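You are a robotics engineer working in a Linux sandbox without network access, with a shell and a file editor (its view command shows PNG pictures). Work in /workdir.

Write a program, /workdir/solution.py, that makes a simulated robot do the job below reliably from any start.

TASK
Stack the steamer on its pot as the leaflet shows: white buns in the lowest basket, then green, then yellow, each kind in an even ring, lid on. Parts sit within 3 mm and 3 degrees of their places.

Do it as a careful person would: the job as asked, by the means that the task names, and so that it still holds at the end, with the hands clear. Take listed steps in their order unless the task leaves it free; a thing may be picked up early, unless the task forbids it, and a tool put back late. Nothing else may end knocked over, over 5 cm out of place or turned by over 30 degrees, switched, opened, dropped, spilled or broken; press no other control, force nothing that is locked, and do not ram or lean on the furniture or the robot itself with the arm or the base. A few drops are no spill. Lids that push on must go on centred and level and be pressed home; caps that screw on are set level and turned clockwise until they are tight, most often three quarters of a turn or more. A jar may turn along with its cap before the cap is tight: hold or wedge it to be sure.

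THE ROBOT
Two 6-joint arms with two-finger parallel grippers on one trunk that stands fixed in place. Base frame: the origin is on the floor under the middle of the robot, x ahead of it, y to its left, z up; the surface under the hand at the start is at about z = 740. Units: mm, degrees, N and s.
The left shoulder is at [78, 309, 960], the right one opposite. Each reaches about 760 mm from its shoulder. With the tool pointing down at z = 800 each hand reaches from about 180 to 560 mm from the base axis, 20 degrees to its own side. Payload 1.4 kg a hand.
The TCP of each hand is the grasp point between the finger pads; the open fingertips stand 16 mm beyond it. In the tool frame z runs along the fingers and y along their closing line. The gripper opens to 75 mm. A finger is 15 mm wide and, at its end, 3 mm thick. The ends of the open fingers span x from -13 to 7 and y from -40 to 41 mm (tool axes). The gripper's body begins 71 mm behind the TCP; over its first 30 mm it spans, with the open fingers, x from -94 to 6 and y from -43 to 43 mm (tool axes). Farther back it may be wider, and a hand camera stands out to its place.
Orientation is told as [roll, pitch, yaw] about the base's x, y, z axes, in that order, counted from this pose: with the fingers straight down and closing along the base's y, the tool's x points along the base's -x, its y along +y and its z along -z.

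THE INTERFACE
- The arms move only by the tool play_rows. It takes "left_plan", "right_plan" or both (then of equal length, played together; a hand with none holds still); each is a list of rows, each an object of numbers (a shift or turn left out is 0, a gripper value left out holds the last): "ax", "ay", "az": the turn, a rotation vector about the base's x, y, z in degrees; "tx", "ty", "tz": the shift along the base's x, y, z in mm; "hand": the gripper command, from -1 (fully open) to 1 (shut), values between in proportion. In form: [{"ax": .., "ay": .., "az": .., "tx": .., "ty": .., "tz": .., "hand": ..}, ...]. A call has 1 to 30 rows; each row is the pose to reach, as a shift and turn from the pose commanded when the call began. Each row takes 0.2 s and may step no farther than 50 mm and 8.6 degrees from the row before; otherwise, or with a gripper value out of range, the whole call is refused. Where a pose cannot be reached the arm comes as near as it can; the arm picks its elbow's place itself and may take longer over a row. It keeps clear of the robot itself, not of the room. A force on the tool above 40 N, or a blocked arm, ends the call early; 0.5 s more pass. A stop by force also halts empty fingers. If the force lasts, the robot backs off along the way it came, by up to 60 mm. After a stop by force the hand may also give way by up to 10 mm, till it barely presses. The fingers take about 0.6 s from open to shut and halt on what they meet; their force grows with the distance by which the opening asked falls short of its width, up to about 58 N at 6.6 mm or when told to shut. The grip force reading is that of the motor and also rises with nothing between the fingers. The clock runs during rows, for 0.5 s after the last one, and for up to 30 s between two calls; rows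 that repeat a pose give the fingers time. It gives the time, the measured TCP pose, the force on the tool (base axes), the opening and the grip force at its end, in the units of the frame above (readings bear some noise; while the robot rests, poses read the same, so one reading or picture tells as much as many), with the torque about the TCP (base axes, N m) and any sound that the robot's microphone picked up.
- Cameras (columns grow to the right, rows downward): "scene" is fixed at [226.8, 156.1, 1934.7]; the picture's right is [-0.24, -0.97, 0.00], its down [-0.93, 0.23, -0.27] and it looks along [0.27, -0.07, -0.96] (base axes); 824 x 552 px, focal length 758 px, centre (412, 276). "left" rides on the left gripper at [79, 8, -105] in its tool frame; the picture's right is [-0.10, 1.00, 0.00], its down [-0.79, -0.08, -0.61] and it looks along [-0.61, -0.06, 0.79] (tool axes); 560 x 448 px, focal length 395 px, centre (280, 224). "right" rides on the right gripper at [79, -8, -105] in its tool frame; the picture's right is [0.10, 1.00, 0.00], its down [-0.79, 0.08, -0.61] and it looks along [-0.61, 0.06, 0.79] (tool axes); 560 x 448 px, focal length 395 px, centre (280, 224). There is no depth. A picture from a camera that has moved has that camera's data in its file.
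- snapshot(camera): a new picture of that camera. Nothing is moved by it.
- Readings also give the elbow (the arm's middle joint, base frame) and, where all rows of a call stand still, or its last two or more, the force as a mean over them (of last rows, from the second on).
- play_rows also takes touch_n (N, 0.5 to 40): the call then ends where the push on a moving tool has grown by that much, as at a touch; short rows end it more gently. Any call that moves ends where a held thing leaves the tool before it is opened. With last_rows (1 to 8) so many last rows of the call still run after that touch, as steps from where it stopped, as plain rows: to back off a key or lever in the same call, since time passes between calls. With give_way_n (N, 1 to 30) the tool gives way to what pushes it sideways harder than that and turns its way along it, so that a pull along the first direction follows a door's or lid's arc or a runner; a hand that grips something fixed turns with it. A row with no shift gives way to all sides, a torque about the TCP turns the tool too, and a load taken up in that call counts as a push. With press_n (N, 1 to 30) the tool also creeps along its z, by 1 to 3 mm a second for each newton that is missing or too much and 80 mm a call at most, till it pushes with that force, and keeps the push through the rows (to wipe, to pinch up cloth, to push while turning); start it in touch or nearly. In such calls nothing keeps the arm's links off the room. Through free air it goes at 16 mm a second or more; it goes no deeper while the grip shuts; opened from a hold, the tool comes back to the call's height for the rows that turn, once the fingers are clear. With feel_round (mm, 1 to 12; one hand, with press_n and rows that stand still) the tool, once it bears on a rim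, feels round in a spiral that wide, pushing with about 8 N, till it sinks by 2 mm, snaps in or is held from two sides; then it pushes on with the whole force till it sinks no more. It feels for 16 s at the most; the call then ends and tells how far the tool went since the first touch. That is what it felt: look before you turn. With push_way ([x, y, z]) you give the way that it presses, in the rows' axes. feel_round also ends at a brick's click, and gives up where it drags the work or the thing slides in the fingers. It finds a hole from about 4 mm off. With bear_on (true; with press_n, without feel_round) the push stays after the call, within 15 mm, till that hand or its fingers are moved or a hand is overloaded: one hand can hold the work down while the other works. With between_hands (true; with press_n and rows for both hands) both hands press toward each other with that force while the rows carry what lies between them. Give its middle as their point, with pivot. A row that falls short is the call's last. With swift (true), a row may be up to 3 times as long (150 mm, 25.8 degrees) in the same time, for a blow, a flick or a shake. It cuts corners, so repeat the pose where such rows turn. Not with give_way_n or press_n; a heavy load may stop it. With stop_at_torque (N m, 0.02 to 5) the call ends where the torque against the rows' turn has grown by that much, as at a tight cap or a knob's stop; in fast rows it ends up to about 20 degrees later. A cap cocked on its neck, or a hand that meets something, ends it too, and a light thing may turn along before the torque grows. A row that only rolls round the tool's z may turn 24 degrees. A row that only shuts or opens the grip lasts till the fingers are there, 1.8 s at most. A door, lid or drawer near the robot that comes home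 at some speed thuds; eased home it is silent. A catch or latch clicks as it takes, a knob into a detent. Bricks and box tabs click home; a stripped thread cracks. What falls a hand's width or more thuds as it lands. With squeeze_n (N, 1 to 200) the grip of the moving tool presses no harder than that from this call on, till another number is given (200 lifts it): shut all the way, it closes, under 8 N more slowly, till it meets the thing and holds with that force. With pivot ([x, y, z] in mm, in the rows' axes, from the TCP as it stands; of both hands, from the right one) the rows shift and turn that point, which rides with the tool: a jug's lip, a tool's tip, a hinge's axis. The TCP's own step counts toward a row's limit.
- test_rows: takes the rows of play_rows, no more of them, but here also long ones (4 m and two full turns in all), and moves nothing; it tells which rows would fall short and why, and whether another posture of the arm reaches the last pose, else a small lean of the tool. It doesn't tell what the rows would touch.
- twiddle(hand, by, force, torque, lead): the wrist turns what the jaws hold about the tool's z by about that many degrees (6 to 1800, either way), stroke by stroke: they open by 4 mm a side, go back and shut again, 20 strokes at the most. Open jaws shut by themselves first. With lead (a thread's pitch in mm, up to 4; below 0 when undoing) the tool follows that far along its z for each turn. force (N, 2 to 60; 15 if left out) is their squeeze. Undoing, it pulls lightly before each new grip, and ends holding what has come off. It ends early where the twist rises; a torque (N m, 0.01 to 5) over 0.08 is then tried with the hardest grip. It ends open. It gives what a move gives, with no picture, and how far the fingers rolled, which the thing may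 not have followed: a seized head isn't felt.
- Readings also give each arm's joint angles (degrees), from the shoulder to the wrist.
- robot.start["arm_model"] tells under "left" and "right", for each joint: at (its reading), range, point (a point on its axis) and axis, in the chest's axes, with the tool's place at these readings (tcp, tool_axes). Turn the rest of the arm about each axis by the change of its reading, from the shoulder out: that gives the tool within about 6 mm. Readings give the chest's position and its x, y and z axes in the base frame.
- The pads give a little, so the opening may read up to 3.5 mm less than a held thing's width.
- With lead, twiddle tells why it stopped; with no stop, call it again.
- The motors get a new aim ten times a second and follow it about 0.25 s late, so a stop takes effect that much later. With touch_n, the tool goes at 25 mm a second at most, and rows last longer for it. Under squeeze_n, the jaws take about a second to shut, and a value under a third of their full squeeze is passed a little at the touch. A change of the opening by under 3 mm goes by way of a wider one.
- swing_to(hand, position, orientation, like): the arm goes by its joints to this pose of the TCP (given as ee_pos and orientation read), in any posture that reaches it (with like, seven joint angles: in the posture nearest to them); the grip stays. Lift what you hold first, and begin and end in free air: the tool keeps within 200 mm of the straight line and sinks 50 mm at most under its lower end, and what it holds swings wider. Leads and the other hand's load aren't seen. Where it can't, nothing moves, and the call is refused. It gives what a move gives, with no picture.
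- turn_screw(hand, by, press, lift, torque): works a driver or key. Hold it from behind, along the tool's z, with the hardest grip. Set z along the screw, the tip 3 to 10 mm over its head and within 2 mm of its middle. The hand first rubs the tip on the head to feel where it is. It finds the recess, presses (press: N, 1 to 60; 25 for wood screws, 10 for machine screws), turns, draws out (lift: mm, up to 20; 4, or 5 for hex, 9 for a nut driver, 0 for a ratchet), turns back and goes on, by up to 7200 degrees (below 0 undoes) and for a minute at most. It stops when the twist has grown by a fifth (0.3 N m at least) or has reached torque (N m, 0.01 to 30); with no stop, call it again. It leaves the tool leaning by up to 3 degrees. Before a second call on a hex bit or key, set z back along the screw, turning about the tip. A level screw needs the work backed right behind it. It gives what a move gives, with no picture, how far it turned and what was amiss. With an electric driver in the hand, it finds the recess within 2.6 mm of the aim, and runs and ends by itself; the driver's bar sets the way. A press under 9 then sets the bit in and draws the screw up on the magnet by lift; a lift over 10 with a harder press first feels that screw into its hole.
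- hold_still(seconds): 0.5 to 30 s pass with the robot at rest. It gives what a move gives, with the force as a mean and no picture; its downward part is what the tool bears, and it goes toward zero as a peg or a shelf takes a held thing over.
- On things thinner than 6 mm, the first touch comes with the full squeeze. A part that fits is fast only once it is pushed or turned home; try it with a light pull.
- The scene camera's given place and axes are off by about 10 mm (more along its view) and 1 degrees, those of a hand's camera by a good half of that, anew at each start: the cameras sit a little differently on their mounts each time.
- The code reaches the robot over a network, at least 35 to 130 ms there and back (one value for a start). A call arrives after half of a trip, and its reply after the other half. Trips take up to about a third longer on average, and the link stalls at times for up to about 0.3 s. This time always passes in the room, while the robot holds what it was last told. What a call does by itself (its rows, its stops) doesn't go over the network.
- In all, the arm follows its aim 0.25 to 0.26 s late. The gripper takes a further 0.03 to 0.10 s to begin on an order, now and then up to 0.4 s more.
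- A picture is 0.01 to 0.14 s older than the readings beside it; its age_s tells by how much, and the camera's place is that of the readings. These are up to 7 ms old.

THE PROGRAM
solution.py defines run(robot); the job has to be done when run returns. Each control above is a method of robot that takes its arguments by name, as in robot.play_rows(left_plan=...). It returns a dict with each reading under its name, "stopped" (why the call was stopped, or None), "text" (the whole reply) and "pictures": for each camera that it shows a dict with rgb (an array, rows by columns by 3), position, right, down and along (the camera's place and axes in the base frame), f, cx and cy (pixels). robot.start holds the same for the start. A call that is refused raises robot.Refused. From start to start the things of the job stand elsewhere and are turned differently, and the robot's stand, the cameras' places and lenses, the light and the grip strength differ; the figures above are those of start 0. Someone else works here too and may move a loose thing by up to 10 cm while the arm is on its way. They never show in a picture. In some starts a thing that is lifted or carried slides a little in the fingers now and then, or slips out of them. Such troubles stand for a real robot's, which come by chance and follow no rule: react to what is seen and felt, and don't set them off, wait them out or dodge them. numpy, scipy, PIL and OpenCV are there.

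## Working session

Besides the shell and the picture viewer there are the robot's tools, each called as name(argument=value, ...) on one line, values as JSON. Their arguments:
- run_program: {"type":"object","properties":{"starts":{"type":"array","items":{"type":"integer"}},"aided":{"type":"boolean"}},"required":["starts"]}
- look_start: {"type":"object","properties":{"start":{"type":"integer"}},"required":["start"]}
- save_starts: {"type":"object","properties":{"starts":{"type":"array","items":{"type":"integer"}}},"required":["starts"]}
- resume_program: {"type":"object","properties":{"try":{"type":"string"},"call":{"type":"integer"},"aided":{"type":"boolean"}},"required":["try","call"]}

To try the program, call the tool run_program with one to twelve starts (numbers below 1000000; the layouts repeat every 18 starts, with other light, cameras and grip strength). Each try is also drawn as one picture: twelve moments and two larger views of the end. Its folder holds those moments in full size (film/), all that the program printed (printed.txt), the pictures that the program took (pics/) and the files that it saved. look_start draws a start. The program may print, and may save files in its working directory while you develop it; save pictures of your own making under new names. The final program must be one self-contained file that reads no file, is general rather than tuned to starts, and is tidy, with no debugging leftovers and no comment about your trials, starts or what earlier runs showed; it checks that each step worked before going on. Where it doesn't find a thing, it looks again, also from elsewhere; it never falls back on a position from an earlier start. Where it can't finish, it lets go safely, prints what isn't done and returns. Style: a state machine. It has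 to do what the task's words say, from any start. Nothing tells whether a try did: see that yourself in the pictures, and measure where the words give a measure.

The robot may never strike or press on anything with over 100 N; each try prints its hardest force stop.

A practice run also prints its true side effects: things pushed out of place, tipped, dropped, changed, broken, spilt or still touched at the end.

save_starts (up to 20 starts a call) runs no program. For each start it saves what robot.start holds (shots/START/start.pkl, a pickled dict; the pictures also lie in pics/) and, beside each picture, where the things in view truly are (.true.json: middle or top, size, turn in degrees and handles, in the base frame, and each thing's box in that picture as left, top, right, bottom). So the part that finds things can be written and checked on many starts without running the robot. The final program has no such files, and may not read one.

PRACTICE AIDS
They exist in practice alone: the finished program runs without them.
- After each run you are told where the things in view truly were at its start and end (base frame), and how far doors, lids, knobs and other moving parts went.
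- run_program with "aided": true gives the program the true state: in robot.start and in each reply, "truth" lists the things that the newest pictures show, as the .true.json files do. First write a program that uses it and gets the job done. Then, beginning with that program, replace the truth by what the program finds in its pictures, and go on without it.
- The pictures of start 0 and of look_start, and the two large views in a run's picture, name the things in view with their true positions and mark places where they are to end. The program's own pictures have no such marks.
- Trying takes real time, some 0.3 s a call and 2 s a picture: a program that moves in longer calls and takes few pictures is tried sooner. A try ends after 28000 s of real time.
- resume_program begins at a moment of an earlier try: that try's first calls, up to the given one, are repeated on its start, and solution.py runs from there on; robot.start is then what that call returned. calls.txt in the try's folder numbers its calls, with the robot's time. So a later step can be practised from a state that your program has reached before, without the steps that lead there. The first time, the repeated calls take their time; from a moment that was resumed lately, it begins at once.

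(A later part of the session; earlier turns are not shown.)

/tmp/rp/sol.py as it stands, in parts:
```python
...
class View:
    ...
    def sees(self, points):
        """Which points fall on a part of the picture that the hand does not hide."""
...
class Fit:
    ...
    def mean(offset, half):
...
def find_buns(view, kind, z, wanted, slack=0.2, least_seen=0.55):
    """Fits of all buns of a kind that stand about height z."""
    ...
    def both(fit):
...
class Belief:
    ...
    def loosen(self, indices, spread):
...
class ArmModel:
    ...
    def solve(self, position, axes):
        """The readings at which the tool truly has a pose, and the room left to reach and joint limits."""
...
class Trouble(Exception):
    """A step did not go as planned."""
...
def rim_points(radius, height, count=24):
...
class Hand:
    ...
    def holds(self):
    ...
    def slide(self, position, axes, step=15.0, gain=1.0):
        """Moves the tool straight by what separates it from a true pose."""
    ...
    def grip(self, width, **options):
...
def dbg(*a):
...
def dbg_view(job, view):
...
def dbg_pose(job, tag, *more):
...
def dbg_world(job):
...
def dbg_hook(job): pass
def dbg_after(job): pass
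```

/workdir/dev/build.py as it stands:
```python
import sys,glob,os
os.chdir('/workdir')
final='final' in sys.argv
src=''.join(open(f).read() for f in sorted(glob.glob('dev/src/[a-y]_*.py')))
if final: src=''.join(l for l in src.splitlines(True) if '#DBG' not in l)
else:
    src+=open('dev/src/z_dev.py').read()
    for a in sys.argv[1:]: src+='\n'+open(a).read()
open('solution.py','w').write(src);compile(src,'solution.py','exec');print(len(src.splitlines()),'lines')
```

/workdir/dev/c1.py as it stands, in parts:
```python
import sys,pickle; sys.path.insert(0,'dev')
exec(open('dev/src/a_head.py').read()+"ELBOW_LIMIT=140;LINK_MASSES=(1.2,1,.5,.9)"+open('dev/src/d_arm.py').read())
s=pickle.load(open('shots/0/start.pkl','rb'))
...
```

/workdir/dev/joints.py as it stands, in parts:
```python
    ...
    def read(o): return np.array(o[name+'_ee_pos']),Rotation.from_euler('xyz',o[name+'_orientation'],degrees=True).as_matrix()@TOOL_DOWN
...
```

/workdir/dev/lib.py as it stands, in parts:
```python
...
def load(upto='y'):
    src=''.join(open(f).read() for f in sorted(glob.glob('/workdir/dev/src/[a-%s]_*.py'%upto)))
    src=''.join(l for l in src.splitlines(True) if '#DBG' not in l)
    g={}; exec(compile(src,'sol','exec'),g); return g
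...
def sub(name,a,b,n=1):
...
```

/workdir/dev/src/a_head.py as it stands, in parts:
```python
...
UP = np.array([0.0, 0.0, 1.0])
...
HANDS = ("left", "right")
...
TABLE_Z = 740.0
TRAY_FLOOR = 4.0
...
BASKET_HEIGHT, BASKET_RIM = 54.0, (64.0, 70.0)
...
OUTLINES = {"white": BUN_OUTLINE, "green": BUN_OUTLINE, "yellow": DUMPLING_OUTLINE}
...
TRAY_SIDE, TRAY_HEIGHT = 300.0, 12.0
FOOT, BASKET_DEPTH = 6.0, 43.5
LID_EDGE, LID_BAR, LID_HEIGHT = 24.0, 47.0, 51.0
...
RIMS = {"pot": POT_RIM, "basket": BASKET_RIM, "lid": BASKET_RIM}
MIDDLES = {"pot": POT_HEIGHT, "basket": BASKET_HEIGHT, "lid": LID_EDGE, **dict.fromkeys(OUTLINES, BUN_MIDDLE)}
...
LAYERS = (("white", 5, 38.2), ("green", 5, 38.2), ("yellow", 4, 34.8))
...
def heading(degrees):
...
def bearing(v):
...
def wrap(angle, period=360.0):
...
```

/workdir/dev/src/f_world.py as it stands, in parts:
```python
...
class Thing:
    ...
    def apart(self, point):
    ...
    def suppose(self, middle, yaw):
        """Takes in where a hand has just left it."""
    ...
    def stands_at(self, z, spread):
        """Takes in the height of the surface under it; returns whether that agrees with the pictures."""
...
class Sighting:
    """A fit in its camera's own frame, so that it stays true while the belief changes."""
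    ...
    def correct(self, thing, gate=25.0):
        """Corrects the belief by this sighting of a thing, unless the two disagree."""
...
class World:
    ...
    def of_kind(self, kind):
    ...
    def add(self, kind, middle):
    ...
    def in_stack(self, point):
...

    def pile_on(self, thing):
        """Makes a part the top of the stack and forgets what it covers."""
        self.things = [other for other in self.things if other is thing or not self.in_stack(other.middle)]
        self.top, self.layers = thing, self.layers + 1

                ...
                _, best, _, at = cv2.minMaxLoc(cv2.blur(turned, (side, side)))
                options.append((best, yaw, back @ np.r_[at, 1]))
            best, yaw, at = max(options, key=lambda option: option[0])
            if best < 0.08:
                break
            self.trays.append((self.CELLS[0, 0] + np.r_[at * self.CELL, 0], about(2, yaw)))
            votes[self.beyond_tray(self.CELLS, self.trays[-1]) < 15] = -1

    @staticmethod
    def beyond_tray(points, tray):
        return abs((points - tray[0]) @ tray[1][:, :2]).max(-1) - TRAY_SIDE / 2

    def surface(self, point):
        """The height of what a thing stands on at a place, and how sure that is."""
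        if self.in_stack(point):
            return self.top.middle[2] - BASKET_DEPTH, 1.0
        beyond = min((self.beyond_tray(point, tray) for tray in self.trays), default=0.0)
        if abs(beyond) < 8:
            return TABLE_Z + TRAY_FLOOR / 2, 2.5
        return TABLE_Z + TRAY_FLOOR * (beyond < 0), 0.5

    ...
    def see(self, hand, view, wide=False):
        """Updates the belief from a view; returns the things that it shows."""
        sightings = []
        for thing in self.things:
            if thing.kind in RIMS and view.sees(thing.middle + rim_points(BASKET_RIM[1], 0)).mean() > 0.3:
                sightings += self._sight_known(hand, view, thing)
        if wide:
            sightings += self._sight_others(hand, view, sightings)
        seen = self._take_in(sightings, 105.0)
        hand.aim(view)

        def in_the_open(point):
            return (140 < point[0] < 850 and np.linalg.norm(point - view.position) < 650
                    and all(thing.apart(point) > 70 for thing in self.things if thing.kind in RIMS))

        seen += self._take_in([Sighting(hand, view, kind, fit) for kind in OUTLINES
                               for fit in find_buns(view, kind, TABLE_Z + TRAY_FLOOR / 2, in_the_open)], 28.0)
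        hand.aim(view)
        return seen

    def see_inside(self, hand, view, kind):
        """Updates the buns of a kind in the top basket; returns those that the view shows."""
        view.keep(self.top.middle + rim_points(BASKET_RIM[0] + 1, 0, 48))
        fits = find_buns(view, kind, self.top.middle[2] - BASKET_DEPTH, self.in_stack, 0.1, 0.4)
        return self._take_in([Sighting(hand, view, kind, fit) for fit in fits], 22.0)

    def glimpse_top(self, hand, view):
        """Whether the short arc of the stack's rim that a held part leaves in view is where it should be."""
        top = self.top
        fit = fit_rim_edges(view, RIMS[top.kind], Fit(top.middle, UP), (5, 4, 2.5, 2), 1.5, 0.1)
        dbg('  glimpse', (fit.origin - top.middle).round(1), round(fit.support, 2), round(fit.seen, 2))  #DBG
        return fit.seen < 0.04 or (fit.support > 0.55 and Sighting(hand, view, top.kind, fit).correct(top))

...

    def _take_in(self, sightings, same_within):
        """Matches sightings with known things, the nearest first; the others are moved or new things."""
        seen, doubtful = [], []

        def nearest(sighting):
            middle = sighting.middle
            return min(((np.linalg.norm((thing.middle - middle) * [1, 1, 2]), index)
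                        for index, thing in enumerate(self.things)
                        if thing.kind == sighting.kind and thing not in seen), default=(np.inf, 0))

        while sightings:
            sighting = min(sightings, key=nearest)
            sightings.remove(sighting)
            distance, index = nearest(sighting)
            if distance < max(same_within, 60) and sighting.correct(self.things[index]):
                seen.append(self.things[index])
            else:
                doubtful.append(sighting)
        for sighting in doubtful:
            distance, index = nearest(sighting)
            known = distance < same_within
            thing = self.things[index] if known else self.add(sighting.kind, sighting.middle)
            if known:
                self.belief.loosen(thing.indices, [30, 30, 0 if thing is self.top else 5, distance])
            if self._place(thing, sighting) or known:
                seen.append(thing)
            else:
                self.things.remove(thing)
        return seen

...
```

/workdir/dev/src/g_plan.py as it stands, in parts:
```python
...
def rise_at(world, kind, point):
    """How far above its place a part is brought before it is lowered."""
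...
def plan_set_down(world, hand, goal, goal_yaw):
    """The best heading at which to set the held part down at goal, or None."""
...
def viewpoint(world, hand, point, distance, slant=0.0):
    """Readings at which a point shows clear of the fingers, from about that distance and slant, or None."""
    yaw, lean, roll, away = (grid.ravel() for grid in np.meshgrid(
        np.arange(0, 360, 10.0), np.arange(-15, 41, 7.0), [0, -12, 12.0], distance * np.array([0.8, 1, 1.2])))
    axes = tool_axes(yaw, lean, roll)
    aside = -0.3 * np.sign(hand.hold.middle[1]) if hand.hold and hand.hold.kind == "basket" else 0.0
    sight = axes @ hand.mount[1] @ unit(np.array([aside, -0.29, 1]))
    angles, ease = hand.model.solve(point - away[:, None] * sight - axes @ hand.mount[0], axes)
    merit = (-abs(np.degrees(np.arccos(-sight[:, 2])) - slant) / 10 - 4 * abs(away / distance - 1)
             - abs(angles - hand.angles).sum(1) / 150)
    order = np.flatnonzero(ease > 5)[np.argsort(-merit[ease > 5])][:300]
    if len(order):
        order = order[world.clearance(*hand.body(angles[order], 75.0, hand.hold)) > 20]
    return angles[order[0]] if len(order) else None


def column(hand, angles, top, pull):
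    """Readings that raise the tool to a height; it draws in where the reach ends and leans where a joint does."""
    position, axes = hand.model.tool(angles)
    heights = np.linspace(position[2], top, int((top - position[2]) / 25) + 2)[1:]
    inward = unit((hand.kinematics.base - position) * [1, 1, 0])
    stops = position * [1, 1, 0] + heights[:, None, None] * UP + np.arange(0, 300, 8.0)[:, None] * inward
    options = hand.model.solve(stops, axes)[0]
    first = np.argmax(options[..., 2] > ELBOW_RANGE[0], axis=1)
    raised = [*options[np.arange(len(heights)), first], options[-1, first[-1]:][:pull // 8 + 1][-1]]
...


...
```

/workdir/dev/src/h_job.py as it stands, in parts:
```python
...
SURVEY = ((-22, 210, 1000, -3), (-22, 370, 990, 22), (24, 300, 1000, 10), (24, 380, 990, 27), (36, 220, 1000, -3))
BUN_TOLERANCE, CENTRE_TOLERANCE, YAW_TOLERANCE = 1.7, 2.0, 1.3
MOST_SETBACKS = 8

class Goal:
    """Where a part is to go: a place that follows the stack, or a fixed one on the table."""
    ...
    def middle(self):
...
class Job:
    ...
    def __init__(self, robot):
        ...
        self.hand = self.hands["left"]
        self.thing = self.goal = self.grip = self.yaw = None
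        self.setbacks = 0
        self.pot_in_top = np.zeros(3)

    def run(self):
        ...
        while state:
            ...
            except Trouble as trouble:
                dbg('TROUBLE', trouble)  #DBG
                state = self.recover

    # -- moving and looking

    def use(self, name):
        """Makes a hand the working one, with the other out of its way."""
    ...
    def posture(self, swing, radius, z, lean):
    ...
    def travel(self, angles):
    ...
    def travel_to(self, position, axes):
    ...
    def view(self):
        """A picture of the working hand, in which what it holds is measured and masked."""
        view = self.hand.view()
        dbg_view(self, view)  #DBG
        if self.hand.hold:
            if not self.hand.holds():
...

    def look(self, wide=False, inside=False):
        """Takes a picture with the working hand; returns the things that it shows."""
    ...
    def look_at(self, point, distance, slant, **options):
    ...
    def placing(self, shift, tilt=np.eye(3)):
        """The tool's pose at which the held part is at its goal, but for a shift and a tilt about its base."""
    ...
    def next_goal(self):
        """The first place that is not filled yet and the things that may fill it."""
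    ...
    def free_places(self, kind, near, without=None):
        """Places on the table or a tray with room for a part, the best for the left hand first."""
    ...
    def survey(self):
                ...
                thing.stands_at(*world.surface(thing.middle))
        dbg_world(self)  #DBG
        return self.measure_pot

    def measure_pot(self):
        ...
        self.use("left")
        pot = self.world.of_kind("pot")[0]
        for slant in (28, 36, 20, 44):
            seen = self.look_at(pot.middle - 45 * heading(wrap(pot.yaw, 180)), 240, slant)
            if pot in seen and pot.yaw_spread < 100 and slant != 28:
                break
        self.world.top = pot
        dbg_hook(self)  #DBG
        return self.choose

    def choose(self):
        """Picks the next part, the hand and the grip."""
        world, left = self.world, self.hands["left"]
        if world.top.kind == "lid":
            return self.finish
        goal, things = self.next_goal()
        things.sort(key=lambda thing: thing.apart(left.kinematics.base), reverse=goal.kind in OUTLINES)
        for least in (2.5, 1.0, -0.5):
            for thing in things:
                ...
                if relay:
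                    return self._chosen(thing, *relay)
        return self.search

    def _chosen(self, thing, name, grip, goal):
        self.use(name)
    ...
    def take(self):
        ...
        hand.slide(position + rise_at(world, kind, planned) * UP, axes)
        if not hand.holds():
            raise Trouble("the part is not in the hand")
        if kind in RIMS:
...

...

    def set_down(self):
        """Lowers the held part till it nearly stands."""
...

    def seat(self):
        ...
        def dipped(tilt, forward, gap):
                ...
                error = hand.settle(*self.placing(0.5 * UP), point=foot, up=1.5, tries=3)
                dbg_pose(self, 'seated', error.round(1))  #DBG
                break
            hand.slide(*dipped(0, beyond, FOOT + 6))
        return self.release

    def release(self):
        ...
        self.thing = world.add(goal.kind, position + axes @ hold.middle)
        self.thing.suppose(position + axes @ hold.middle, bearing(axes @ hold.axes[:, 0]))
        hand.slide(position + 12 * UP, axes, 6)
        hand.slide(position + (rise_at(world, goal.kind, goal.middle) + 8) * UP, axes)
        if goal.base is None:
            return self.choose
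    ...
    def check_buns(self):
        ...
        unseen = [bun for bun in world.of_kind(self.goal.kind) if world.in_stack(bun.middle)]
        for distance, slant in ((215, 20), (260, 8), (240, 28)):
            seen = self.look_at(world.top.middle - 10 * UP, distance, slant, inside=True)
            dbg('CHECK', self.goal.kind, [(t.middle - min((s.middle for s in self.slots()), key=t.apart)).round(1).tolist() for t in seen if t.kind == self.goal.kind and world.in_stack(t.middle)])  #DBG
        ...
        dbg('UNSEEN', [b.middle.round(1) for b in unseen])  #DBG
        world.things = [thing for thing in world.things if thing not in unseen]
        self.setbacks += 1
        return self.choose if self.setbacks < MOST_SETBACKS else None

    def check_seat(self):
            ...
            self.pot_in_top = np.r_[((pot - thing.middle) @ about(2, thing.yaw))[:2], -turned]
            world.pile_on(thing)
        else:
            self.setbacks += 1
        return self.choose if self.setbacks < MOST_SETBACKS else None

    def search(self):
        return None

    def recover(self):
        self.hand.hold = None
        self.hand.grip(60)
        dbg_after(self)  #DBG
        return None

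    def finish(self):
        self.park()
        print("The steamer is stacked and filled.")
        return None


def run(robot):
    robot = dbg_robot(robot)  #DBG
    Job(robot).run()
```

```bash
cd /workdir; cat > /tmp/e.py <<'E'
import sys; sys.path.insert(0,'/workdir/dev')
from lib import *
import re
# world
s=open('dev/src/f_world.py').read()
a=s.index('    def glimpse_top'); b=s.index('    @staticmethod\n    def _rim')
open('dev/src/f_world.py','w').write(s[:a]+s[b:])
sub('f_world.py','''    def pile_on(self, thing):''','''    def shortfall(self, kind):
        """How many parts of a kind that are not covered yet have no known place."""
        counts = {bun: count for bun, count, _ in LAYERS[max(self.layers - 1, 0):]}
        counts.update(pot=self.top is None, basket=len(LAYERS) - self.layers, lid=self.layers <= len(LAYERS))
        return max(counts.get(kind, 0), 0) - len(self.of_kind(kind))

    def missing(self):
        return [kind for kind in MIDDLES if self.shortfall(kind) > 0]

    def pile_on(self, thing):''')
sub('f_world.py','''        seen = self._take_in(sightings, 105.0)
''','''        seen = self._take_in(view, sightings)
''')
sub('f_world.py','''        seen += self._take_in([Sighting(hand, view, kind, fit) for kind in OUTLINES
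                               for fit in find_buns(view, kind, TABLE_Z + TRAY_FLOOR / 2, in_the_open)], 28.0)
''','''        seen += self._take_in(view, [Sighting(hand, view, kind, fit) for kind in OUTLINES
                                     for fit in find_buns(view, kind, TABLE_Z + TRAY_FLOOR / 2, in_the_open)])
''')
sub('f_world.py','''        return self._take_in([Sighting(hand, view, kind, fit) for fit in fits], 22.0)''','''        return self._take_in(view, [Sighting(hand, view, kind, fit) for fit in fits])''')
sub('f_world.py','''    def _take_in(self, sightings, same_within):''','''    def _take_in(self, view, sightings):''')
sub('f_world.py','''            if distance < max(same_within, 60) and sighting.correct(self.things[index]):''','''            if distance < 60 and sighting.correct(self.things[index]):''')
sub('f_world.py','''            known = distance < same_within
            thing = self.things[index] if known else self.add(sighting.kind, sighting.middle)
            if known:
                self.belief.loosen(thing.indices, [30, 30, 0 if thing is self.top else 5, distance])
''','''            thing = self.things[index] if distance < 110 else None
            known = thing and (thing.kind in RIMS or distance < 24
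                               or (self.shortfall(thing.kind) <= 0 and view.sees(thing.middle[None]).all()
                                   and self.in_stack(thing.middle) == self.in_stack(sighting.middle)))
            if known:
                dbg('   moved', thing.kind, thing.middle.round(1), sighting.middle.round(1))  #DBG
                if thing is self.top and distance > 4:
                    self.things = [other for other in self.things if other is thing or not self.in_stack(other.middle)]
                self.belief.loosen(thing.indices, [30, 30, 0 if thing is self.top else 5, distance])
            else:
                thing = self.add(sighting.kind, sighting.middle)
''')
# plan
sub('g_plan.py','distance * np.array([0.8, 1, 1.2])','distance * np.array([0.9, 1, 1.15])')
sub('g_plan.py','''def column(hand''','''def peep(world, hand, view, position, axes):
    """Readings near a tool pose from which half of the stack's rim shows past the held part, or None."""
    shifts = np.array([far * heading(way) + up * UP for far in np.arange(0, 121, 15.0)
                       for way in np.arange(0, 360, 30.0) for up in (0, 30, 60)])
    rim = world.top.middle + rim_points(BASKET_RIM[1], 0)
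    now = hand.pose
    shown = view.sees(now[0] + (rim - position - shifts[:, None]) @ axes @ now[1].T).mean(1)
    angles, ease = hand.model.solve(position + shifts, np.broadcast_to(axes, (len(shifts), 3, 3)))
    merit = np.where((ease > 0.5) & (shown > 0.35), np.minimum(shown, 0.55) - np.linalg.norm(shifts, axis=1) / 400, -9)
    dbg('  peep', shifts[np.argmax(merit)].round(), shown[np.argmax(merit)])  #DBG
    return angles[np.argmax(merit)] if merit.max() > -9 else None


def column(hand''')
# job
sub('h_job.py','MOST_SETBACKS = 8','MOST_SETBACKS = 25')
sub('h_job.py','''        self.thing = self.goal = self.grip = self.yaw = None
        self.setbacks = 0
''','''        self.thing = self.goal = self.grip = self.yaw = self.last_view = self.lost_at = None
        self.setbacks, self.stack_sighted, self.sought = 0, False, []
''')
sub('h_job.py','''                dbg('TROUBLE', trouble)  #DBG
                state = self.recover
''','''                dbg('TROUBLE', trouble)  #DBG
                print("Setback:", trouble)
                self.setbacks += 1
                state = self.recover if self.setbacks <= MOST_SETBACKS else self.give_up
''')
sub('h_job.py','''        view = self.hand.view()
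        dbg_view(self, view)  #DBG
        if self.hand.hold:''','''        view = self.last_view = self.hand.view()
        dbg_view(self, view)  #DBG
        if self.hand.hold:''')
sub('h_job.py','''        dbg_world(self)  #DBG
        return self.measure_pot
''','''        dbg_world(self)  #DBG
        return self.choose
''')
sub('h_job.py','''        pot = self.world.of_kind("pot")[0]
        for slant in (28, 36, 20, 44):
            seen = self.look_at(pot.middle - 45 * heading(wrap(pot.yaw, 180)), 240, slant)
            if pot in seen and pot.yaw_spread < 100 and slant != 28:
                break
        self.world.top = pot
        dbg_hook(self)  #DBG
        return self.choose
''','''        pot = self.world.of_kind("pot")[0]
        for slant in (28, 36, 20, 44):
            seen = self.look_at(pot.middle - 45 * heading(wrap(pot.yaw, 180)), 240, slant, wide=slant == 20)
            if pot in seen and pot.yaw_spread < 100 and slant != 28:
                self.world.top = pot
                dbg_hook(self)  #DBG
                return self.choose
        self.world.things.remove(pot)
        raise Trouble("the pot and its handles do not show")
''')
sub('h_job.py','''        if world.top.kind == "lid":
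            return self.finish
        goal, things = self.next_goal()
''','''        if set(world.missing()) - set(self.sought):
            return self.search
        if world.top is None and world.of_kind("pot"):
            return self.measure_pot
        if world.top and world.top.kind == "lid":
            return self.finish
        goal, things = self.next_goal() if world.top else (None, [])
''')
sub('h_job.py','''        things.sort(key=lambda thing: thing.apart(left.kinematics.base), reverse=goal.kind in OUTLINES)
''','''        things.sort(key=lambda thing: thing.apart(left.kinematics.base) * (-1 if thing.kind in OUTLINES else 1))
''')
sub('h_job.py','''                    return self._chosen(thing, *relay)
        return self.search
''','''                    return self._chosen(thing, *relay)
        self.sought = []
        raise Trouble("the next part is not found or cannot be gripped")
''')
s=open('dev/src/h_job.py').read()
a=s.index('        if not hand.holds():\n            raise Trouble("the part is not in the hand")'); b=s.index('    def set_down')
s=s[:a]+'''        self.stack_sighted = False
        if not hand.holds():
            raise Trouble("the part is not in the hand")
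        if kind in RIMS:
            self.view()
        return self.sight_stack if kind in RIMS and self.goal.base else self.carry

    def inspect(self):
        """Looks from farther off for a part that was not where it should be."""
        thing = self.thing
        self.hand.grip(75)
        if thing not in self.look_at(thing.middle, 280, 25, wide=thing.kind in RIMS,
                                     inside=self.world.in_stack(thing.middle)):
            self.world.things.remove(thing)
        raise Trouble("the part was not where it had been seen")

    def over_goal(self):
        """Settles how the held part is to be turned; returns the tool's pose above its place."""
        self.yaw = plan_set_down(self.world, self.hand, self.goal.middle, self.goal.yaw)
        if self.yaw is None:
            raise Trouble("the part cannot be set down as it is held")
        return self.placing(rise_at(self.world, self.goal.kind, self.goal.middle) * UP)

    def sight_stack(self):
        """Looks past the held part at the top of the stack, from near its place or else from farther off."""
        top = self.world.top
        near = peep(self.world, self.hand, self.last_view, *self.over_goal())
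        if near is not None:
            self.travel(near)
        self.stack_sighted = (near is not None and top in self.look()) or any(
            top in self.look_at(top.middle, distance, slant, wide=True, inside=True)
            for distance, slant in ((300, 30), (380, 20)))
        if not self.stack_sighted:
            raise Trouble("the stack is not in its place")
        return self.carry

    def carry(self):
        """Brings the held part over its place and looks at both."""
        goal = self.goal
        self.travel_to(*self.over_goal())
        seen = self.look()
        if goal.base and not (goal.base in seen or self.stack_sighted):
            return self.sight_stack
        return self.seat if goal.base and goal.kind in RIMS else self.set_down

'''+s[b:]
a=s.index('    def search(self)'); b=s.index('    def finish')
s=s[:a]+'''    def search(self):
        """Looks for missing parts: where one was lost, in the stack, and then all over the table."""
        world = self.world
        self.hand.grip(75)
        if self.lost_at is not None:
            spot, self.lost_at = np.r_[self.lost_at[:2], TABLE_Z], None
            self.look_at(spot, 330, 15, wide=True, inside=True)
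        if world.missing() and world.layers:
            self.use("left")
            self.look_at(world.top.middle - 30 * UP, 260, 15, wide=True, inside=True)
        for name, side in zip(HANDS, (-1, 1)):
            for swing, *rest in SURVEY + SEARCH:
                if world.missing():
                    self.use(name)
                    self.hand.grip(75)
                    self.travel(self.posture(side * swing, *rest))
                    self.look(wide=True)
        self.sought = world.missing()
        return self.choose

    def recover(self):
        """Lifts the hand clear after a setback and has it put aside what it still holds."""
        hand, world = self.hand, self.world
        position, axes = hand.pose
        hand.slide(position + 15 * UP, axes)
        dbg_after(self)  #DBG
        if hand.hold and not hand.holds():
            hand.hold, self.lost_at = None, position
        if not hand.hold:
            return self.choose
        for place in world.free_places(hand.hold.kind, position):
            if plan_set_down(world, hand, place, None) is not None:
                self.goal = Goal(hand.hold.kind, place)
                return self.carry
        return self.give_up

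    def give_up(self):
        print("Not done.")
        return None

'''+s[b:]
s=s.replace('''        for place in world.free_places(hand.hold.kind, position):''','''        for place in self.free_places(hand.hold.kind, position):''')
s=s.replace('''BUN_TOLERANCE, CENTRE''','''SEARCH = ((0, 300, 1000, 5), (0, 450, 980, 25), (45, 400, 990, 20), (-45, 400, 990, 20), (10, 200, 1000, -15))
BUN_TOLERANCE, CENTRE''')
open('dev/src/h_job.py','w').write(s)
sub('h_job.py','''                dbg_pose(self, 'seated', error.round(1))  #DBG
                break
            hand.slide(*dipped(0, beyond, FOOT + 6))
        return self.release
''','''                dbg_pose(self, 'seated', error.round(1))  #DBG
                return self.release
            hand.slide(*dipped(0, beyond, FOOT + 6))
        raise Trouble("the part does not sink into the rim")
''')
sub('h_job.py','''        for distance, slant in ((215, 20), (260, 8), (240, 28)):
            seen = self.look_at(world.top.middle - 10 * UP, distance, slant, inside=True)''','''        for distance, slant in ((240, 18), (280, 6), (260, 26)):
            seen = self.look_at(world.top.middle - 30 * UP, distance, slant, wide=slant < 10, inside=True)''')
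sub('h_job.py','''        world.things = [thing for thing in world.things if thing not in unseen]
        self.setbacks += 1
        return self.choose if self.setbacks < MOST_SETBACKS else None
''','''        world.things = [thing for thing in world.things if thing not in unseen]
        raise Trouble("a bun does not show in the basket")
''')
sub('h_job.py','''            world.pile_on(thing)
        else:
            self.setbacks += 1
        return self.choose if self.setbacks < MOST_SETBACKS else None
''','''            world.pile_on(thing)
            return self.choose
        raise Trouble("the part does not sit true on the stack")
''')
sub('h_job.py','''        self.thing.suppose(position + axes @ hold.middle, bearing(axes @ hold.axes[:, 0]))
''','''        self.thing.suppose(position + axes @ hold.middle, bearing(axes @ hold.axes[:, 0]))
        if goal.kind in OUTLINES or not goal.base:
            self.thing.stands_at(*world.surface(goal.middle))
''')
sub('f_world.py','''            return self.top.middle[2] - BASKET_DEPTH, 1.0''','''            return self.top.middle[2] - BASKET_DEPTH, 0.6''')
sub('a_head.py','FOOT, BASKET_DEPTH = 6.0, 43.5','FOOT, BASKET_DEPTH = 6.0, 43.0')
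E
python3 /tmp/e.py && python3 dev/build.py && python3 -c "
import sys; sys.path.insert(0,'dev')
from lib import *; load()"
```

```text
1945 lines
```

run_program(starts=[11], aided=true)

```text
start 11: the program ran to its end; ended at 404 s after 244 calls; force stops 0; side effects: none; picture: runs/010_start11/film.png
truly, at the start (base frame, mm): steamer pot middle [463.0, 190.0, 777.0], turned -90.0 degrees; bamboo basket middle [357.0, 385.0, 771.0], turned -90.0 degrees; pork bun middle [427.0, -151.0, 758.0], turned -14.0 degrees; pork bun middle [308.0, 133.0, 754.0], turned 103.0 degrees; pork bun middle [464.0, -262.0, 754.0], turned 2.0 degrees; pork bun middle [596.0, -8.0, 754.0], turned -20.0 degrees; pork bun middle [487.0, -38.0, 758.0], turned -2.0 degrees; bamboo basket middle [357.0, 551.0, 771.0], turned -65.0 degrees; spinach bun middle [286.0, 223.0, 754.0], turned -112.0 degrees; spinach bun middle [507.0, -92.0, 758.0], turned 88.0 degrees; spinach bun middle [365.0, -100.0, 758.0], turned -8.0 degrees; spinach bun middle [484.0, -179.0, 758.0], turned -111.0 degrees; spinach bun middle [546.0, 56.0, 758.0], turned -33.0 degrees; bamboo basket middle [523.0, 385.0, 771.0], turned -40.0 degrees; open dumpling middle [596.0, -178.0, 755.0], turned -107.0 degrees; open dumpling middle [454.0, 13.0, 759.0], turned 2.0 degrees
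truly, at the end (base frame, mm): steamer pot middle [463.0, 190.0, 777.0], turned -90.0 degrees; bamboo basket middle [462.0, 190.0, 835.0], turned -90.0 degrees; pork bun middle [425.0, 200.0, 833.0], turned 115.0 degrees; pork bun middle [501.0, 191.0, 833.0], turned 62.0 degrees; pork bun middle [431.0, 168.0, 833.0], turned -53.0 degrees; pork bun middle [473.0, 227.0, 833.0], turned 45.0 degrees; pork bun middle [473.0, 154.0, 833.0], turned -15.0 degrees; bamboo basket middle [357.0, 551.0, 771.0], turned -65.0 degrees; spinach bun middle [286.0, 223.0, 754.0], turned -112.0 degrees; spinach bun middle [507.0, -92.0, 758.0], turned 88.0 degrees; spinach bun middle [365.0, -100.0, 758.0], turned -8.0 degrees; spinach bun middle [484.0, -179.0, 758.0], turned -111.0 degrees; spinach bun middle [546.0, 56.0, 758.0], turned -33.0 degrees; bamboo basket middle [523.0, 385.0, 771.0], turned -40.0 degrees; open dumpling middle [596.0, -178.0, 755.0], turned -107.0 degrees; open dumpling middle [454.0, 13.0, 759.0], turned 2.0 degrees
Setback: the part was not where it had been seen
Setback: the next part is not found or cannot be gripped
Setback: the next part is not found or cannot be gripped
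Setback: the next part is not found or cannot be gripped
Setback: the next part is not found or cannot be gripped
Setback: the next part is not found or cannot be gripped
Setback: the next part is not found or cannot be gripped
Setback: the next part is not found or cannot be gripped
Setback: the next part is not found or cannot be gripped
Setback: the next part is not found or cannot be gripped
Setback: the next part is not found or cannot be gripped
Setback: the next part is not found or cannot be gripped
Setback: the next part is not found or cannot be gripped
Setback: the next part is not found or cannot be gripped
Setback: the next part is not found or cannot be gripped
Setback: the next part is not found or cannot be gripped
Setback: the next part is not found or cannot be gripped
Setback: the next part is not found or cannot be gripped
Setback: the next part is not found or cannot be gripped
Setback: the next part is not found or cannot be gripped
Setback: the next part is not found or cannot be gripped
Setback: the next part is not found or cannot be gripped
Setback: the next part is not found or cannot be gripped
Setback: the next part is not found or cannot be gripped
Setback: the next part is not found or cannot be gripped
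Setback: the next part is not found or cannot be gripped
Not done.
```

```bash
cd /workdir; cut -c1-250 runs/010_start11/debug.txt | grep -v "  slide\|  thing\|STATE \(rel\|set_d\|carry\|take\)" | tail -n +14 | head -150
```

```text
[23 42 14]   errors right [-1.6, -1.4, 0.2, -1.4, -2.0, -0.0, 0.0, 0.0, 0.0, 0.1, 0.0, -0.0, 0.1, 0.1, 0.3, 0.7, -0.6, -0.4, -8.2, 2.3, 0.4, -0.2, 0.2, 0.1] [  82.7  -11.2 -104.8] 0.96875
[23 42 14] STATE choose
[23 42 14] STATE measure_pot
[26 48 15]  look left [406. 193. 928.] (-20 6 -0) jump [ 0.6 -0.3 -0.4] [ 0.  0. -0.] pgywg
[28 51 16]  look left [391. 199. 921.] (-20 13 -0) jump [ 0.3 -0.6 -0.4] [ 0.   0.1 -0.1] pbwggy
[28 51 16] STATE choose
[28 51 16] CHOSEN left basket [368.8 383.4 797.9] tool (0 20 0) goal [470.2 184.7 863. ] -1.6563718545114616
[31 56 16]  look left [363. 449. 838.] (-0 20 0) jump [-0.2 -0.7 -0.2] [ 0.  -0.  -0.1] bbb
[34 59 16]   before grip [363.3 449.4 790.5] (-0 20 -0) w 21.9 0.2 F [0.8, 1.6, 1.9] lag [-1.6  1.4 -1.5]
[35 61 16]   gripped [361.6 449.9 789.1] (0 20 -1) w 6.1 47.0 F [0.4, -0.3, -0.5] lag [0.1 0.9 0. ] ('held', [369.4, 383.2, 798.0])
[37 62 17]   hold basket [-10.2 -66.8  -5.2] fit [-10.  -66.7  -7.3] tilt [-0.1  1.3  0.1] 0.82 0.35
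[37 62 17]   hold yaw -1.5
[37 62 17] STATE sight_stack
[37 62 17]   set-down yaw -1.7317550556727546 clear 22.8 tool (1 20 1)
[37 62 17]   peep [-45. -78.  30.] 0.5416666666666666
[39 65 17]   hold basket [-10.  -66.7  -7.3] fit [-10.1 -66.8  -6.1] tilt [ 0.6  0.6 -0.2] 0.76 0.35
[39 65 17]   hold yaw -1.1
[39 65 17]  look left [415. 174. 908.] (1 20 1) jump [-0.1  0.2 -0. ] [0.  0.1 0.1] pb
[39 65 17]    truth ('p', [463.0, 190.0, 815.0, -90.0], [7.5, -5.6, -0.0], -1.7)
[39 65 17]   set-down yaw -1.7163655378002438 clear 24.8 tool (2 19 2)
[41 68 17]   hold basket [-10.1 -66.8  -6.1] fit [-10.2 -66.8  -6.1] tilt [ 0.1 -0.1 -0. ] 0.76 0.35
[41 68 17]   hold yaw 0.5
[41 68 18]  look left [460. 250. 882.] (2 20 2) jump [ 0.5 -1.1  0.2] [-0.1 -0.1 -0.1] b
[41 68 18] STATE seat
[44 71 18]   above seat [461.3 249.  876.7] (-1 18 8) w 6.1 46.5 F [1.9, 0.0, -0.6] lag [ 2.9 -0.6  2. ] ('held', [471.1, 181.8, 877.3])
[48 74 18]   pressed [461.9 250.4 853.9] (2 20 1) w 6.1 46.5 F [6.2, -1.8, -0.9] lag [-1.  -1.   1.1] [ 1.1 -0.6 -1.6] ('held', [472.0, 183.8, 861.6])
[51 77 18]   seated [461.9 251.  855.9] (2 20 1) w 6.1 45.5 F [1.7, -0.5, -1.6] lag [-3.7  0.2  1.6] [ 1.4 -0.3  0.3] ('held', [471.9, 184.3, 863.8])
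[52 78 18]   released [461.5 251.  856. ] (2 20 1) w 22.0 0.1 F [2.8, -0.7, -0.8] lag [-3.3  0.2  1.5] ('held', [471.4, 184.3, 863.7])
[54 80 18] STATE check_seat
[57 85 18]  look left [460. 200. 944.] (70 -8 -13) jump [ 1.  -0.4  0.3] [-0.1  0.2 -0. ] bb
[57 85 18]    truth ('b', [462.0, 190.0, 862.0, -90.0], [9.6, -5.6, -0.5], -1.5)
[57 85 18] CHECK basket True [-0.2  0.2 -1.5] from pot [-0.2  0.2] 0.3 [0. 0. 1.]
[57 85 18] STATE choose
[57 85 20] CHOSEN left white [ 425.8 -155.5  757.1] tool (-168 -10 7) goal [441.5 207.7 831.5] None
[61 97 20]  look left [ 424. -156.  815.] (-168 -10 8) jump [-0.8 -0.9  1.3] [-0.4  0.2 -0.1] gww
[66 102 20]   before grip [ 423.3 -154.1  767. ] (-168 -10 7) w 49.7 0.1 F [4.0, -7.7, -1.1] lag [ 1.4  1.  -1.4]
[67 104 20]   gripped [ 424.  -154.1  768.1] (-168 -10 7) w 31.6 12.9 F [2.4, -3.7, 0.5] lag [ 0.7  1.  -2.5] ('held', [426.0, -155.1, 757.1])
[68 105 20]   set-down yaw 123.0 clear 8.2 tool (-45 -10 7)
[70 111 20]   hold white [-0.2  0.  11.2] fit [-1.   0.9 10.6] 0.84 0.66
[70 111 21]  look left [442. 203. 894.] (-45 -10 7) jump [ 0.7 -1.2  0.1] [-0.1 -0.1 -0.1] bw
[70 111 21]    truth ('b', [462.0, 190.0, 862.0, -90.0], [9.5, -5.6, -0.3], -1.7)
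[73 114 21]   set down [440.8 205.6 843.4] (-45 -10 7) w 31.6 12.1 F [9.1, -4.4, 1.2] lag [-0.5  2.2 -2.2] [ 0.3 -0.2 -0.1] ('held', [441.8, 207.6, 832.6])
[74 115 21]   released [440.5 206.5 843.3] (-45 -10 7) w 39.5 0.0 F [-1.8, 0.7, 0.7] lag [-0.2  1.3 -2.1] ('held', [441.6, 208.6, 832.5])
[76 118 21] STATE check_buns
[79 121 21]  look left [455. 171. 940.] (-59 -9 12) jump [-0.2  0.8 -0.1] [0.2 0.1 0.1] bwgwgw
[79 121 21]    truth ('b', [462.0, 190.0, 862.0, -90.0], [9.5, -6.2, -0.5], -1.8) ('w', [432.0, 214.0, 832.0, 109.0], [9.9, -5.6, -0.1])
[79 121 21] CHECK white [[0.4, 1.1, 0.4]]
[79 121 21] STATE choose
[79 121 22] CHOSEN left white [ 459.1 -268.   753. ] tool (-48 50 -7) goal [439.9 162.4 831.5] None
[82 128 22]  look left [ 458. -262.  806.] (-48 51 -7) jump [ 1.1 -0.2  1.3] [-0.1 -0.2  0.1] w
[90 136 22]   before grip [ 453.5 -261.1  757.6] (-48 51 -7) w 51.3 0.0 F [-2.3, 2.7, -0.7] lag [-0.9 -1.2  2.8]
[91 138 22]   gripped [ 452.6 -260.6  759.1] (-48 50 -7) w 31.9 9.8 F [-1.8, 2.4, -0.6] lag [ 0.1 -1.8  1.3] ('held', [458.0, -268.7, 753.1])
[92 139 22]   set-down yaw 306.0 clear 2.1 tool (-102 50 -7)
[94 144 23]   hold white [-1.6  0.  11.4] fit [-3.6 -0.1 11.2] 0.58 0.64
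[94 144 23]  look left [443. 173. 893.] (-103 50 -6) jump [ 0.7  0.6 -0.4] [-0.1 -0.2  0.1] b
[94 144 23]    truth ('b', [462.0, 190.0, 862.0, -90.0], [9.5, -6.2, -0.3], -1.8)
[102 152 24]   set down [443.9 173.5 836.9] (-102 50 -6) w 31.9 9.3 F [9.1, 0.4, -1.9] lag [-0.1  1.3 -0.1] [ 0.4  0.8 -0.3] ('held', [440.3, 163.2, 832.4])
[103 153 24]   released [444.1 172.8 837. ] (-102 50 -6) w 39.8 0.1 F [0.4, -0.4, -0.5] lag [-0.3  2.  -0.2] ('held', [440.5, 162.5, 832.5])
[105 156 24] STATE check_buns
[108 160 24]  look left [478. 191. 943.] (-130 -1 -1) jump [-0.   0.9  0.2] [-0.   0.1  0. ] bwgggww
[108 160 24]    truth ('b', [462.0, 190.0, 862.0, -90.0], [9.6, -6.3, -0.3], -1.9) ('w', [431.0, 169.0, 832.0, -52.0], [8.9, -5.6, -0.2]) ('w', [432.0, 214.0, 832.0, 109.0], [10.1, -5.8, -0.0])
[108 160 24] CHECK white [[-0.1, 1.0, 0.0], [0.4, 0.9, 0.3]]
[108 160 24] STATE choose
[108 160 25] CHOSEN left white [598.6 -18.1 753.6] tool (-6 40 0) goal [484.9 219.5 831.7] None
[111 168 25]    moved white [598.6 -18.1 753.6] [676.3 -59.  750.8]
[111 168 25]  look left [593. -21. 805.] (-6 40 -0) jump [ 0.3 -0.1  0.7] [-0.  -0.1  0. ] w
[111 168 25] STATE choose
[111 168 26] CHOSEN left white [674.1 -58.4 752.9] tool (-24 53 0) goal [484.9 219.5 831.7] None
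[114 172 26]  look left [664. -57. 793.] (-24 52 -0) jump [-0.4 -0.8  0.1] [-0.1  0.  -0. ] w
[122 180 26]   before grip [666.6 -54.3 756.9] (-24 53 0) w 49.6 0.1 F [4.1, -1.8, -3.1] lag [ 0.4  1.8 -3.3]
[123 182 26]   gripped [667.  -53.8 755.3] (-24 53 -0) w 31.8 13.4 F [1.4, -0.9, -0.6] lag [ 0.1  1.3 -1.7] ('held', [675.5, -57.6, 752.8])
[124 183 26]   set-down yaw 66.0 clear 2.6 tool (42 53 -0)
[126 187 27]   hold white [-3.7  0.   9. ] fit [-1.5 -1.3  9.2] 0.24 0.61
[126 187 27]  look left [477. 210. 887.] (42 52 -1) jump [-0.  -1.7  0.3] [-0.3 -0.1 -0.2] b
[126 187 27]    truth ('b', [462.0, 190.0, 862.0, -90.0], [9.7, -6.2, -0.2], -1.9)
[132 193 27]   set down [478.3 213.5 834.7] (42 53 -0) w 31.8 12.9 F [-1.4, 0.4, 2.0] lag [-2.6  1.1 -1.1] [ 0.3  0.2 -0.5] ('held', [485.3, 219.8, 832.3])
[133 194 27]   released [478.5 213.8 835. ] (42 53 -0) w 39.7 0.1 F [0.7, -0.3, 0.0] lag [-2.8  0.8 -1.4] ('held', [485.5, 220.1, 832.6])
[135 197 27] STATE check_buns
[138 201 28]  look left [450. 198. 942.] (70 -8 -12) jump [-0.  -0.4 -0.2] [-0.1  0.  -0. ] bbwww
[138 201 28]    truth ('b', [462.0, 190.0, 862.0, -90.0], [9.9, -6.5, -0.2], -2.0) ('w', [473.0, 227.0, 832.0, 45.0], [11.9, -6.8, -0.2]) ('w', [430.0, 214.0, 832.0, 109.0], [11.9, -6.1, -0.3]) ('w', [431.0, 169.0, 832.0, -52.0], [9.3, -5.6, 0.2])
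[138 201 28] CHECK white [[-0.4, 0.9, 0.1], [-0.1, 0.8, -0.1], [0.1, 1.2, 0.4]]
[138 201 28] STATE choose
[138 201 29] CHOSEN left white [489.3 -45.2 757.3] tool (-36 45 -0) goal [482.4 146.7 831.8] None
[141 210 30]  look left [486. -39. 807.] (-36 46 -0) jump [1.3 0.5 0.5] [-0.1 -0.2  0.1] wgg
[146 215 30]   before grip [483.2 -40.5 761.8] (-36 45 -0) w 50.8 0.0 F [-6.2, 4.4, 2.9] lag [-1.7  0.3 -3. ]
[147 217 30]   gripped [481.9 -41.1 761.5] (-36 45 0) w 32.3 11.4 F [-1.0, 0.2, -0.1] lag [-0.4  1.  -2.7] ('held', [488.5, -46.0, 757.4])
[148 218 30]   set-down yaw 348.0 clear 5.5 tool (-48 45 0)
[150 222 30]   hold white [-2.8  0.   8.7] fit [-3.4  0.8  9.2] 0.73 0.59
[150 222 31]  look left [476. 151. 891.] (-49 45 0) jump [ 0.2 -0.2  0.2] [-0.  -0.1 -0.1] bg
[150 222 31]    truth ('b', [462.0, 190.0, 862.0, -90.0], [9.9, -6.5, -0.2], -2.0)
[156 228 31]   set down [476.2 152.2 836.5] (-48 45 0) w 32.3 11.6 F [-1.6, 0.5, 0.4] lag [ 0.4 -0.2 -1.2] [ 0.2 -0.4 -0.3] ('held', [482.6, 146.2, 832.5])
[157 229 31]   released [476.3 151.8 836.8] (-48 45 0) w 40.2 0.0 F [0.2, 0.1, 0.8] lag [ 0.2  0.2 -1.5] ('held', [482.8, 145.8, 832.8])
[159 231 31] STATE check_buns
[162 236 32]  look left [449. 192. 943.] (-120 -8 12) jump [ 0.3  0.3 -0.2] [-0. -0.  0.] bgygwwww
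[162 236 32]    truth ('b', [462.0, 190.0, 862.0, -90.0], [10.0, -6.6, -0.3], -2.0) ('w', [431.0, 169.0, 832.0, -52.0], [9.3, -5.6, 0.2]) ('w', [473.0, 154.0, 832.0, -14.0], [9.5, -7.6, -0.2]) ('w', [430.0, 214.0, 832.0, 109.0], [11.8, -6.1, -0.2]) (
[162 236 32] CHECK white [[0.1, 1.2, 0.5], [0.0, -0.1, 0.1], [-0.3, 0.9, 0.0], [-0.3, 1.0, 0.2]]
[162 236 32] STATE choose
[162 236 33] CHOSEN left white [316.5 131.8 753.2] tool (42 30 0) goal [510.3 181.8 831.7] None
[165 247 33]  look left [312. 127. 801.] (42 30 -0) jump [-0.5  0.5 -0.5] [0.1 0.1 0.1] wg
[168 250 33]   before grip [313.3 127.8 760.7] (42 30 0) w 49.6 0.1 F [-0.8, 0.2, 1.2] lag [ 0.6  1.3 -0.9]
[169 252 33]   gripped [312.4 129.1 759.4] (42 30 0) w 32.4 13.7 F [-0.8, 0.1, 0.7] lag [1.5 0.  0.5] ('held', [316.0, 132.3, 753.2])
[170 253 33]   set-down yaw 318.0 clear 3.9 tool (-0 30 0)
[172 256 33]   hold white [-1.   0.   7.7] fit [-1.1 -0.1  8.2] 0.82 0.64
[172 256 34]  look left [504. 180. 894.] (-0 30 -0) jump [-0.1 -1.   0.4] [-0.1 -0.  -0.2] b
[172 256 34]    truth ('b', [462.0, 190.0, 862.0, -90.0], [10.0, -6.6, -0.4], -1.8)
[180 264 34]   set down [505.2 182.5 839. ] (-0 30 0) w 32.4 13.1 F [-1.8, 0.8, -0.1] lag [-2.4 -0.2 -2.7] [-0.4  0.5  0. ] ('held', [509.9, 182.5, 832.7])
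[181 265 34]   released [505.1 182.5 839.1] (-0 30 0) w 40.2 0.0 F [-0.3, -0.2, 0.1] lag [-2.3 -0.2 -2.8] ('held', [509.8, 182.5, 832.8])
[183 267 34] STATE check_buns
[186 272 35]  look left [453. 200. 943.] (60 -7 -12) jump [-0.6 -0.4 -0.5] [ 0.   0.  -0.1] bwwwww
[186 272 35]    truth ('b', [462.0, 190.0, 862.0, -90.0], [9.7, -6.7, -0.5], -1.8) ('w', [473.0, 227.0, 832.0, 45.0], [11.6, -7.0, -0.2]) ('w', [430.0, 214.0, 832.0, 109.0], [11.4, -6.2, -0.3]) ('w', [501.0, 191.0, 832.0, 62.0], [10.3, -8.0, -0.2]) (
[186 272 35] CHECK white [[-0.3, 0.9, 0.3], [-0.3, 1.0, 0.1], [1.3, 1.2, 0.2], [0.0, 1.3, 0.7], [0.1, 0.1, 0.8]]
[186 272 35] STATE choose
[186 272 36] CHOSEN left white [511.3 183.  831.8] tool (0 30 0) goal [510.  181.8 831.5] None
[189 279 36]    turned basket -1.830228780267188 [[-52.24850398]]
[189 279 36]  look left [507. 184. 896.] (1 31 -0) jump [0.2 0.3 0.3] [ 0. -0.  0.] bww
[189 279 36]    truth ('b', [462.0, 190.0, 862.0, -90.0], [9.7, -6.7, -0.5], -54.1) ('w', [473.0, 227.0, 832.0, 45.0], [11.6, -7.0, -0.1]) ('w', [473.0, 154.0, 832.0, -14.0], [9.4, -7.5, 0.1])
[189 279 36] STATE inspect
[192 285 37]  look left [470. 180. 979.] (59 -1 -12) jump [-0.1 -0.6 -0.2] [-0.1  0.  -0.1] bbwwwww
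[192 285 37]    truth ('b', [462.0, 190.0, 862.0, -90.0], [9.7, -6.8, -0.5], -54.0) ('w', [473.0, 227.0, 832.0, 45.0], [11.6, -7.0, -0.0]) ('w', [430.0, 214.0, 832.0, 109.0], [11.4, -6.2, -0.3]) ('w', [501.0, 191.0, 832.0, 62.0], [10.2, -8.0, -0.1]) 
[192 285 37] TROUBLE the part was not where it had been seen
[192 285 37] STATE recover
[193 286 37] STATE choose
[193 286 38] CHOSEN left white [441.4 207.8 831.7] tool (-78 -10 -7) goal [435.5 195.1 831.5] None
[196 296 39]  look left [443. 208. 894.] (-78 -10 -7) jump [ 0.7  0.2 -0.1] [-0.  -0.1 -0. ] bgwwww
[196 296 39]    truth ('b', [462.0, 190.0, 862.0, -90.0], [9.8, -6.8, -0.6], -54.0) ('w', [431.0, 169.0, 832.0, -52.0], [9.2, -5.8, 0.1]) ('w', [430.0, 214.0, 832.0, 109.0], [11.4, -6.2, -0.3]) ('w', [501.0, 191.0, 832.0, 62.0], [10.0, -8.1, 0.2]) ('
[204 303 39]   before grip [443.1 207.  841.5] (-78 -10 -7) w 42.0 0.0 F [-0.8, 0.2, -1.4] lag [ 1.4 -0.1  1.7]
[205 305 39]   gripped [443.8 206.6 842. ] (-78 -10 -7) w 31.8 8.9 F [-0.5, 0.2, 0.2] lag [0.6 0.2 1.2] ('held', [442.2, 208.0, 831.6])
[206 306 39]   set-down yaw 129.0 clear 2.7 tool (-72 -10 -7)
[208 308 40]   hold white [-0.2  0.  10.6] fit [ 0.5 -0.5 10.1] 0.62 0.68
[208 308 40]  look left [437. 197. 895.] (-72 -10 -7) jump [0.1 0.4 0.2] [ 0.1 -0.   0.1] byg
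[208 308 40]    truth ('b', [462.0, 190.0, 862.0, -90.0], [9.7, -6.8, -0.6], -54.0)
[212 312 40]   set down [437.9 193.7 842.2] (-72 -10 -7) w 31.8 8.7 F [-2.4, 0.9, 0.4] lag [ 1.6 -0.9 -0.1] [-0.1  0.1 -0.5] ('held', [435.4, 195.1, 832.0])
[213 313 40]   released [439.2 193.3 842.3] (-73 -10 -7) w 39.7 0.0 F [4.3, -0.9, -0.1] lag [ 0.2 -0.5 -0.2] ('held', [436.8, 194.7, 832.1])
[215 315 40] STATE check_buns
[218 318 41]  look left [452. 172. 939.] (-70 -8 11) jump [-0.4  0.7 -0.2] [ 0.1  0.2 -0. ] bgygwwww
[218 318 41]    truth ('b', [462.0, 190.0, 862.0, -90.0], [9.8, -6.8, -0.6], -54.1) ('w', [473.0, 227.0, 832.0, 45.0], [11.7, -6.9, -0.2]) ('w', [425.0, 200.0, 832.0, 115.0], [10.1, -4.9, -0.5]) ('w', [431.0, 168.0, 832.0, -53.0], [9.3, -4.9, 0.2]) (
[218 318 41] CHECK white [[12.7, -1.2, 0.5], [-0.4, -0.1, 0.1], [-8.9, 10.8, 0.8], [2.8, -11.7, 0.8]]
[220 323 43]  look left [465. 172. 981.] (-129 -15 -0) jump [0.1 0.1 0.3] [-0. -0. -0.] bggwwwww
[220 323 43]    truth ('b', [462.0, 190.0, 862.0, -90.0], [9.8, -6.7, -0.6], -54.1) ('w', [501.0, 191.0, 832.0, 62.0], [10.1, -8.0, 0.2]) ('w', [425.0, 200.0, 832.0, 115.0], [10.1, -5.0, -0.5]) ('w', [473.0, 227.0, 832.0, 45.0], [11.7, -6.9, -0.2]) (
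[220 323 43] CHECK white [[2.9, -11.7, 0.8], [-0.5, -0.2, 0.1], [12.6, -1.3, 0.5], [-11.6, -5.4, 1.0], [-8.9, 10.7, 0.8]]
[220 323 43] STATE choose
[220 323 46] TROUBLE the next part is not found or cannot be gripped
[220 323 46] STATE recover
[221 328 46] STATE choose
[221 328 48] TROUBLE the next part is not found or cannot be gripped
[221 328 48] STATE recover
[222 331 48] STATE choose
[222 331 51] TROUBLE the next part is not found or cannot be gripped
[222 331 51] STATE recover
[223 334 51] STATE choose
```

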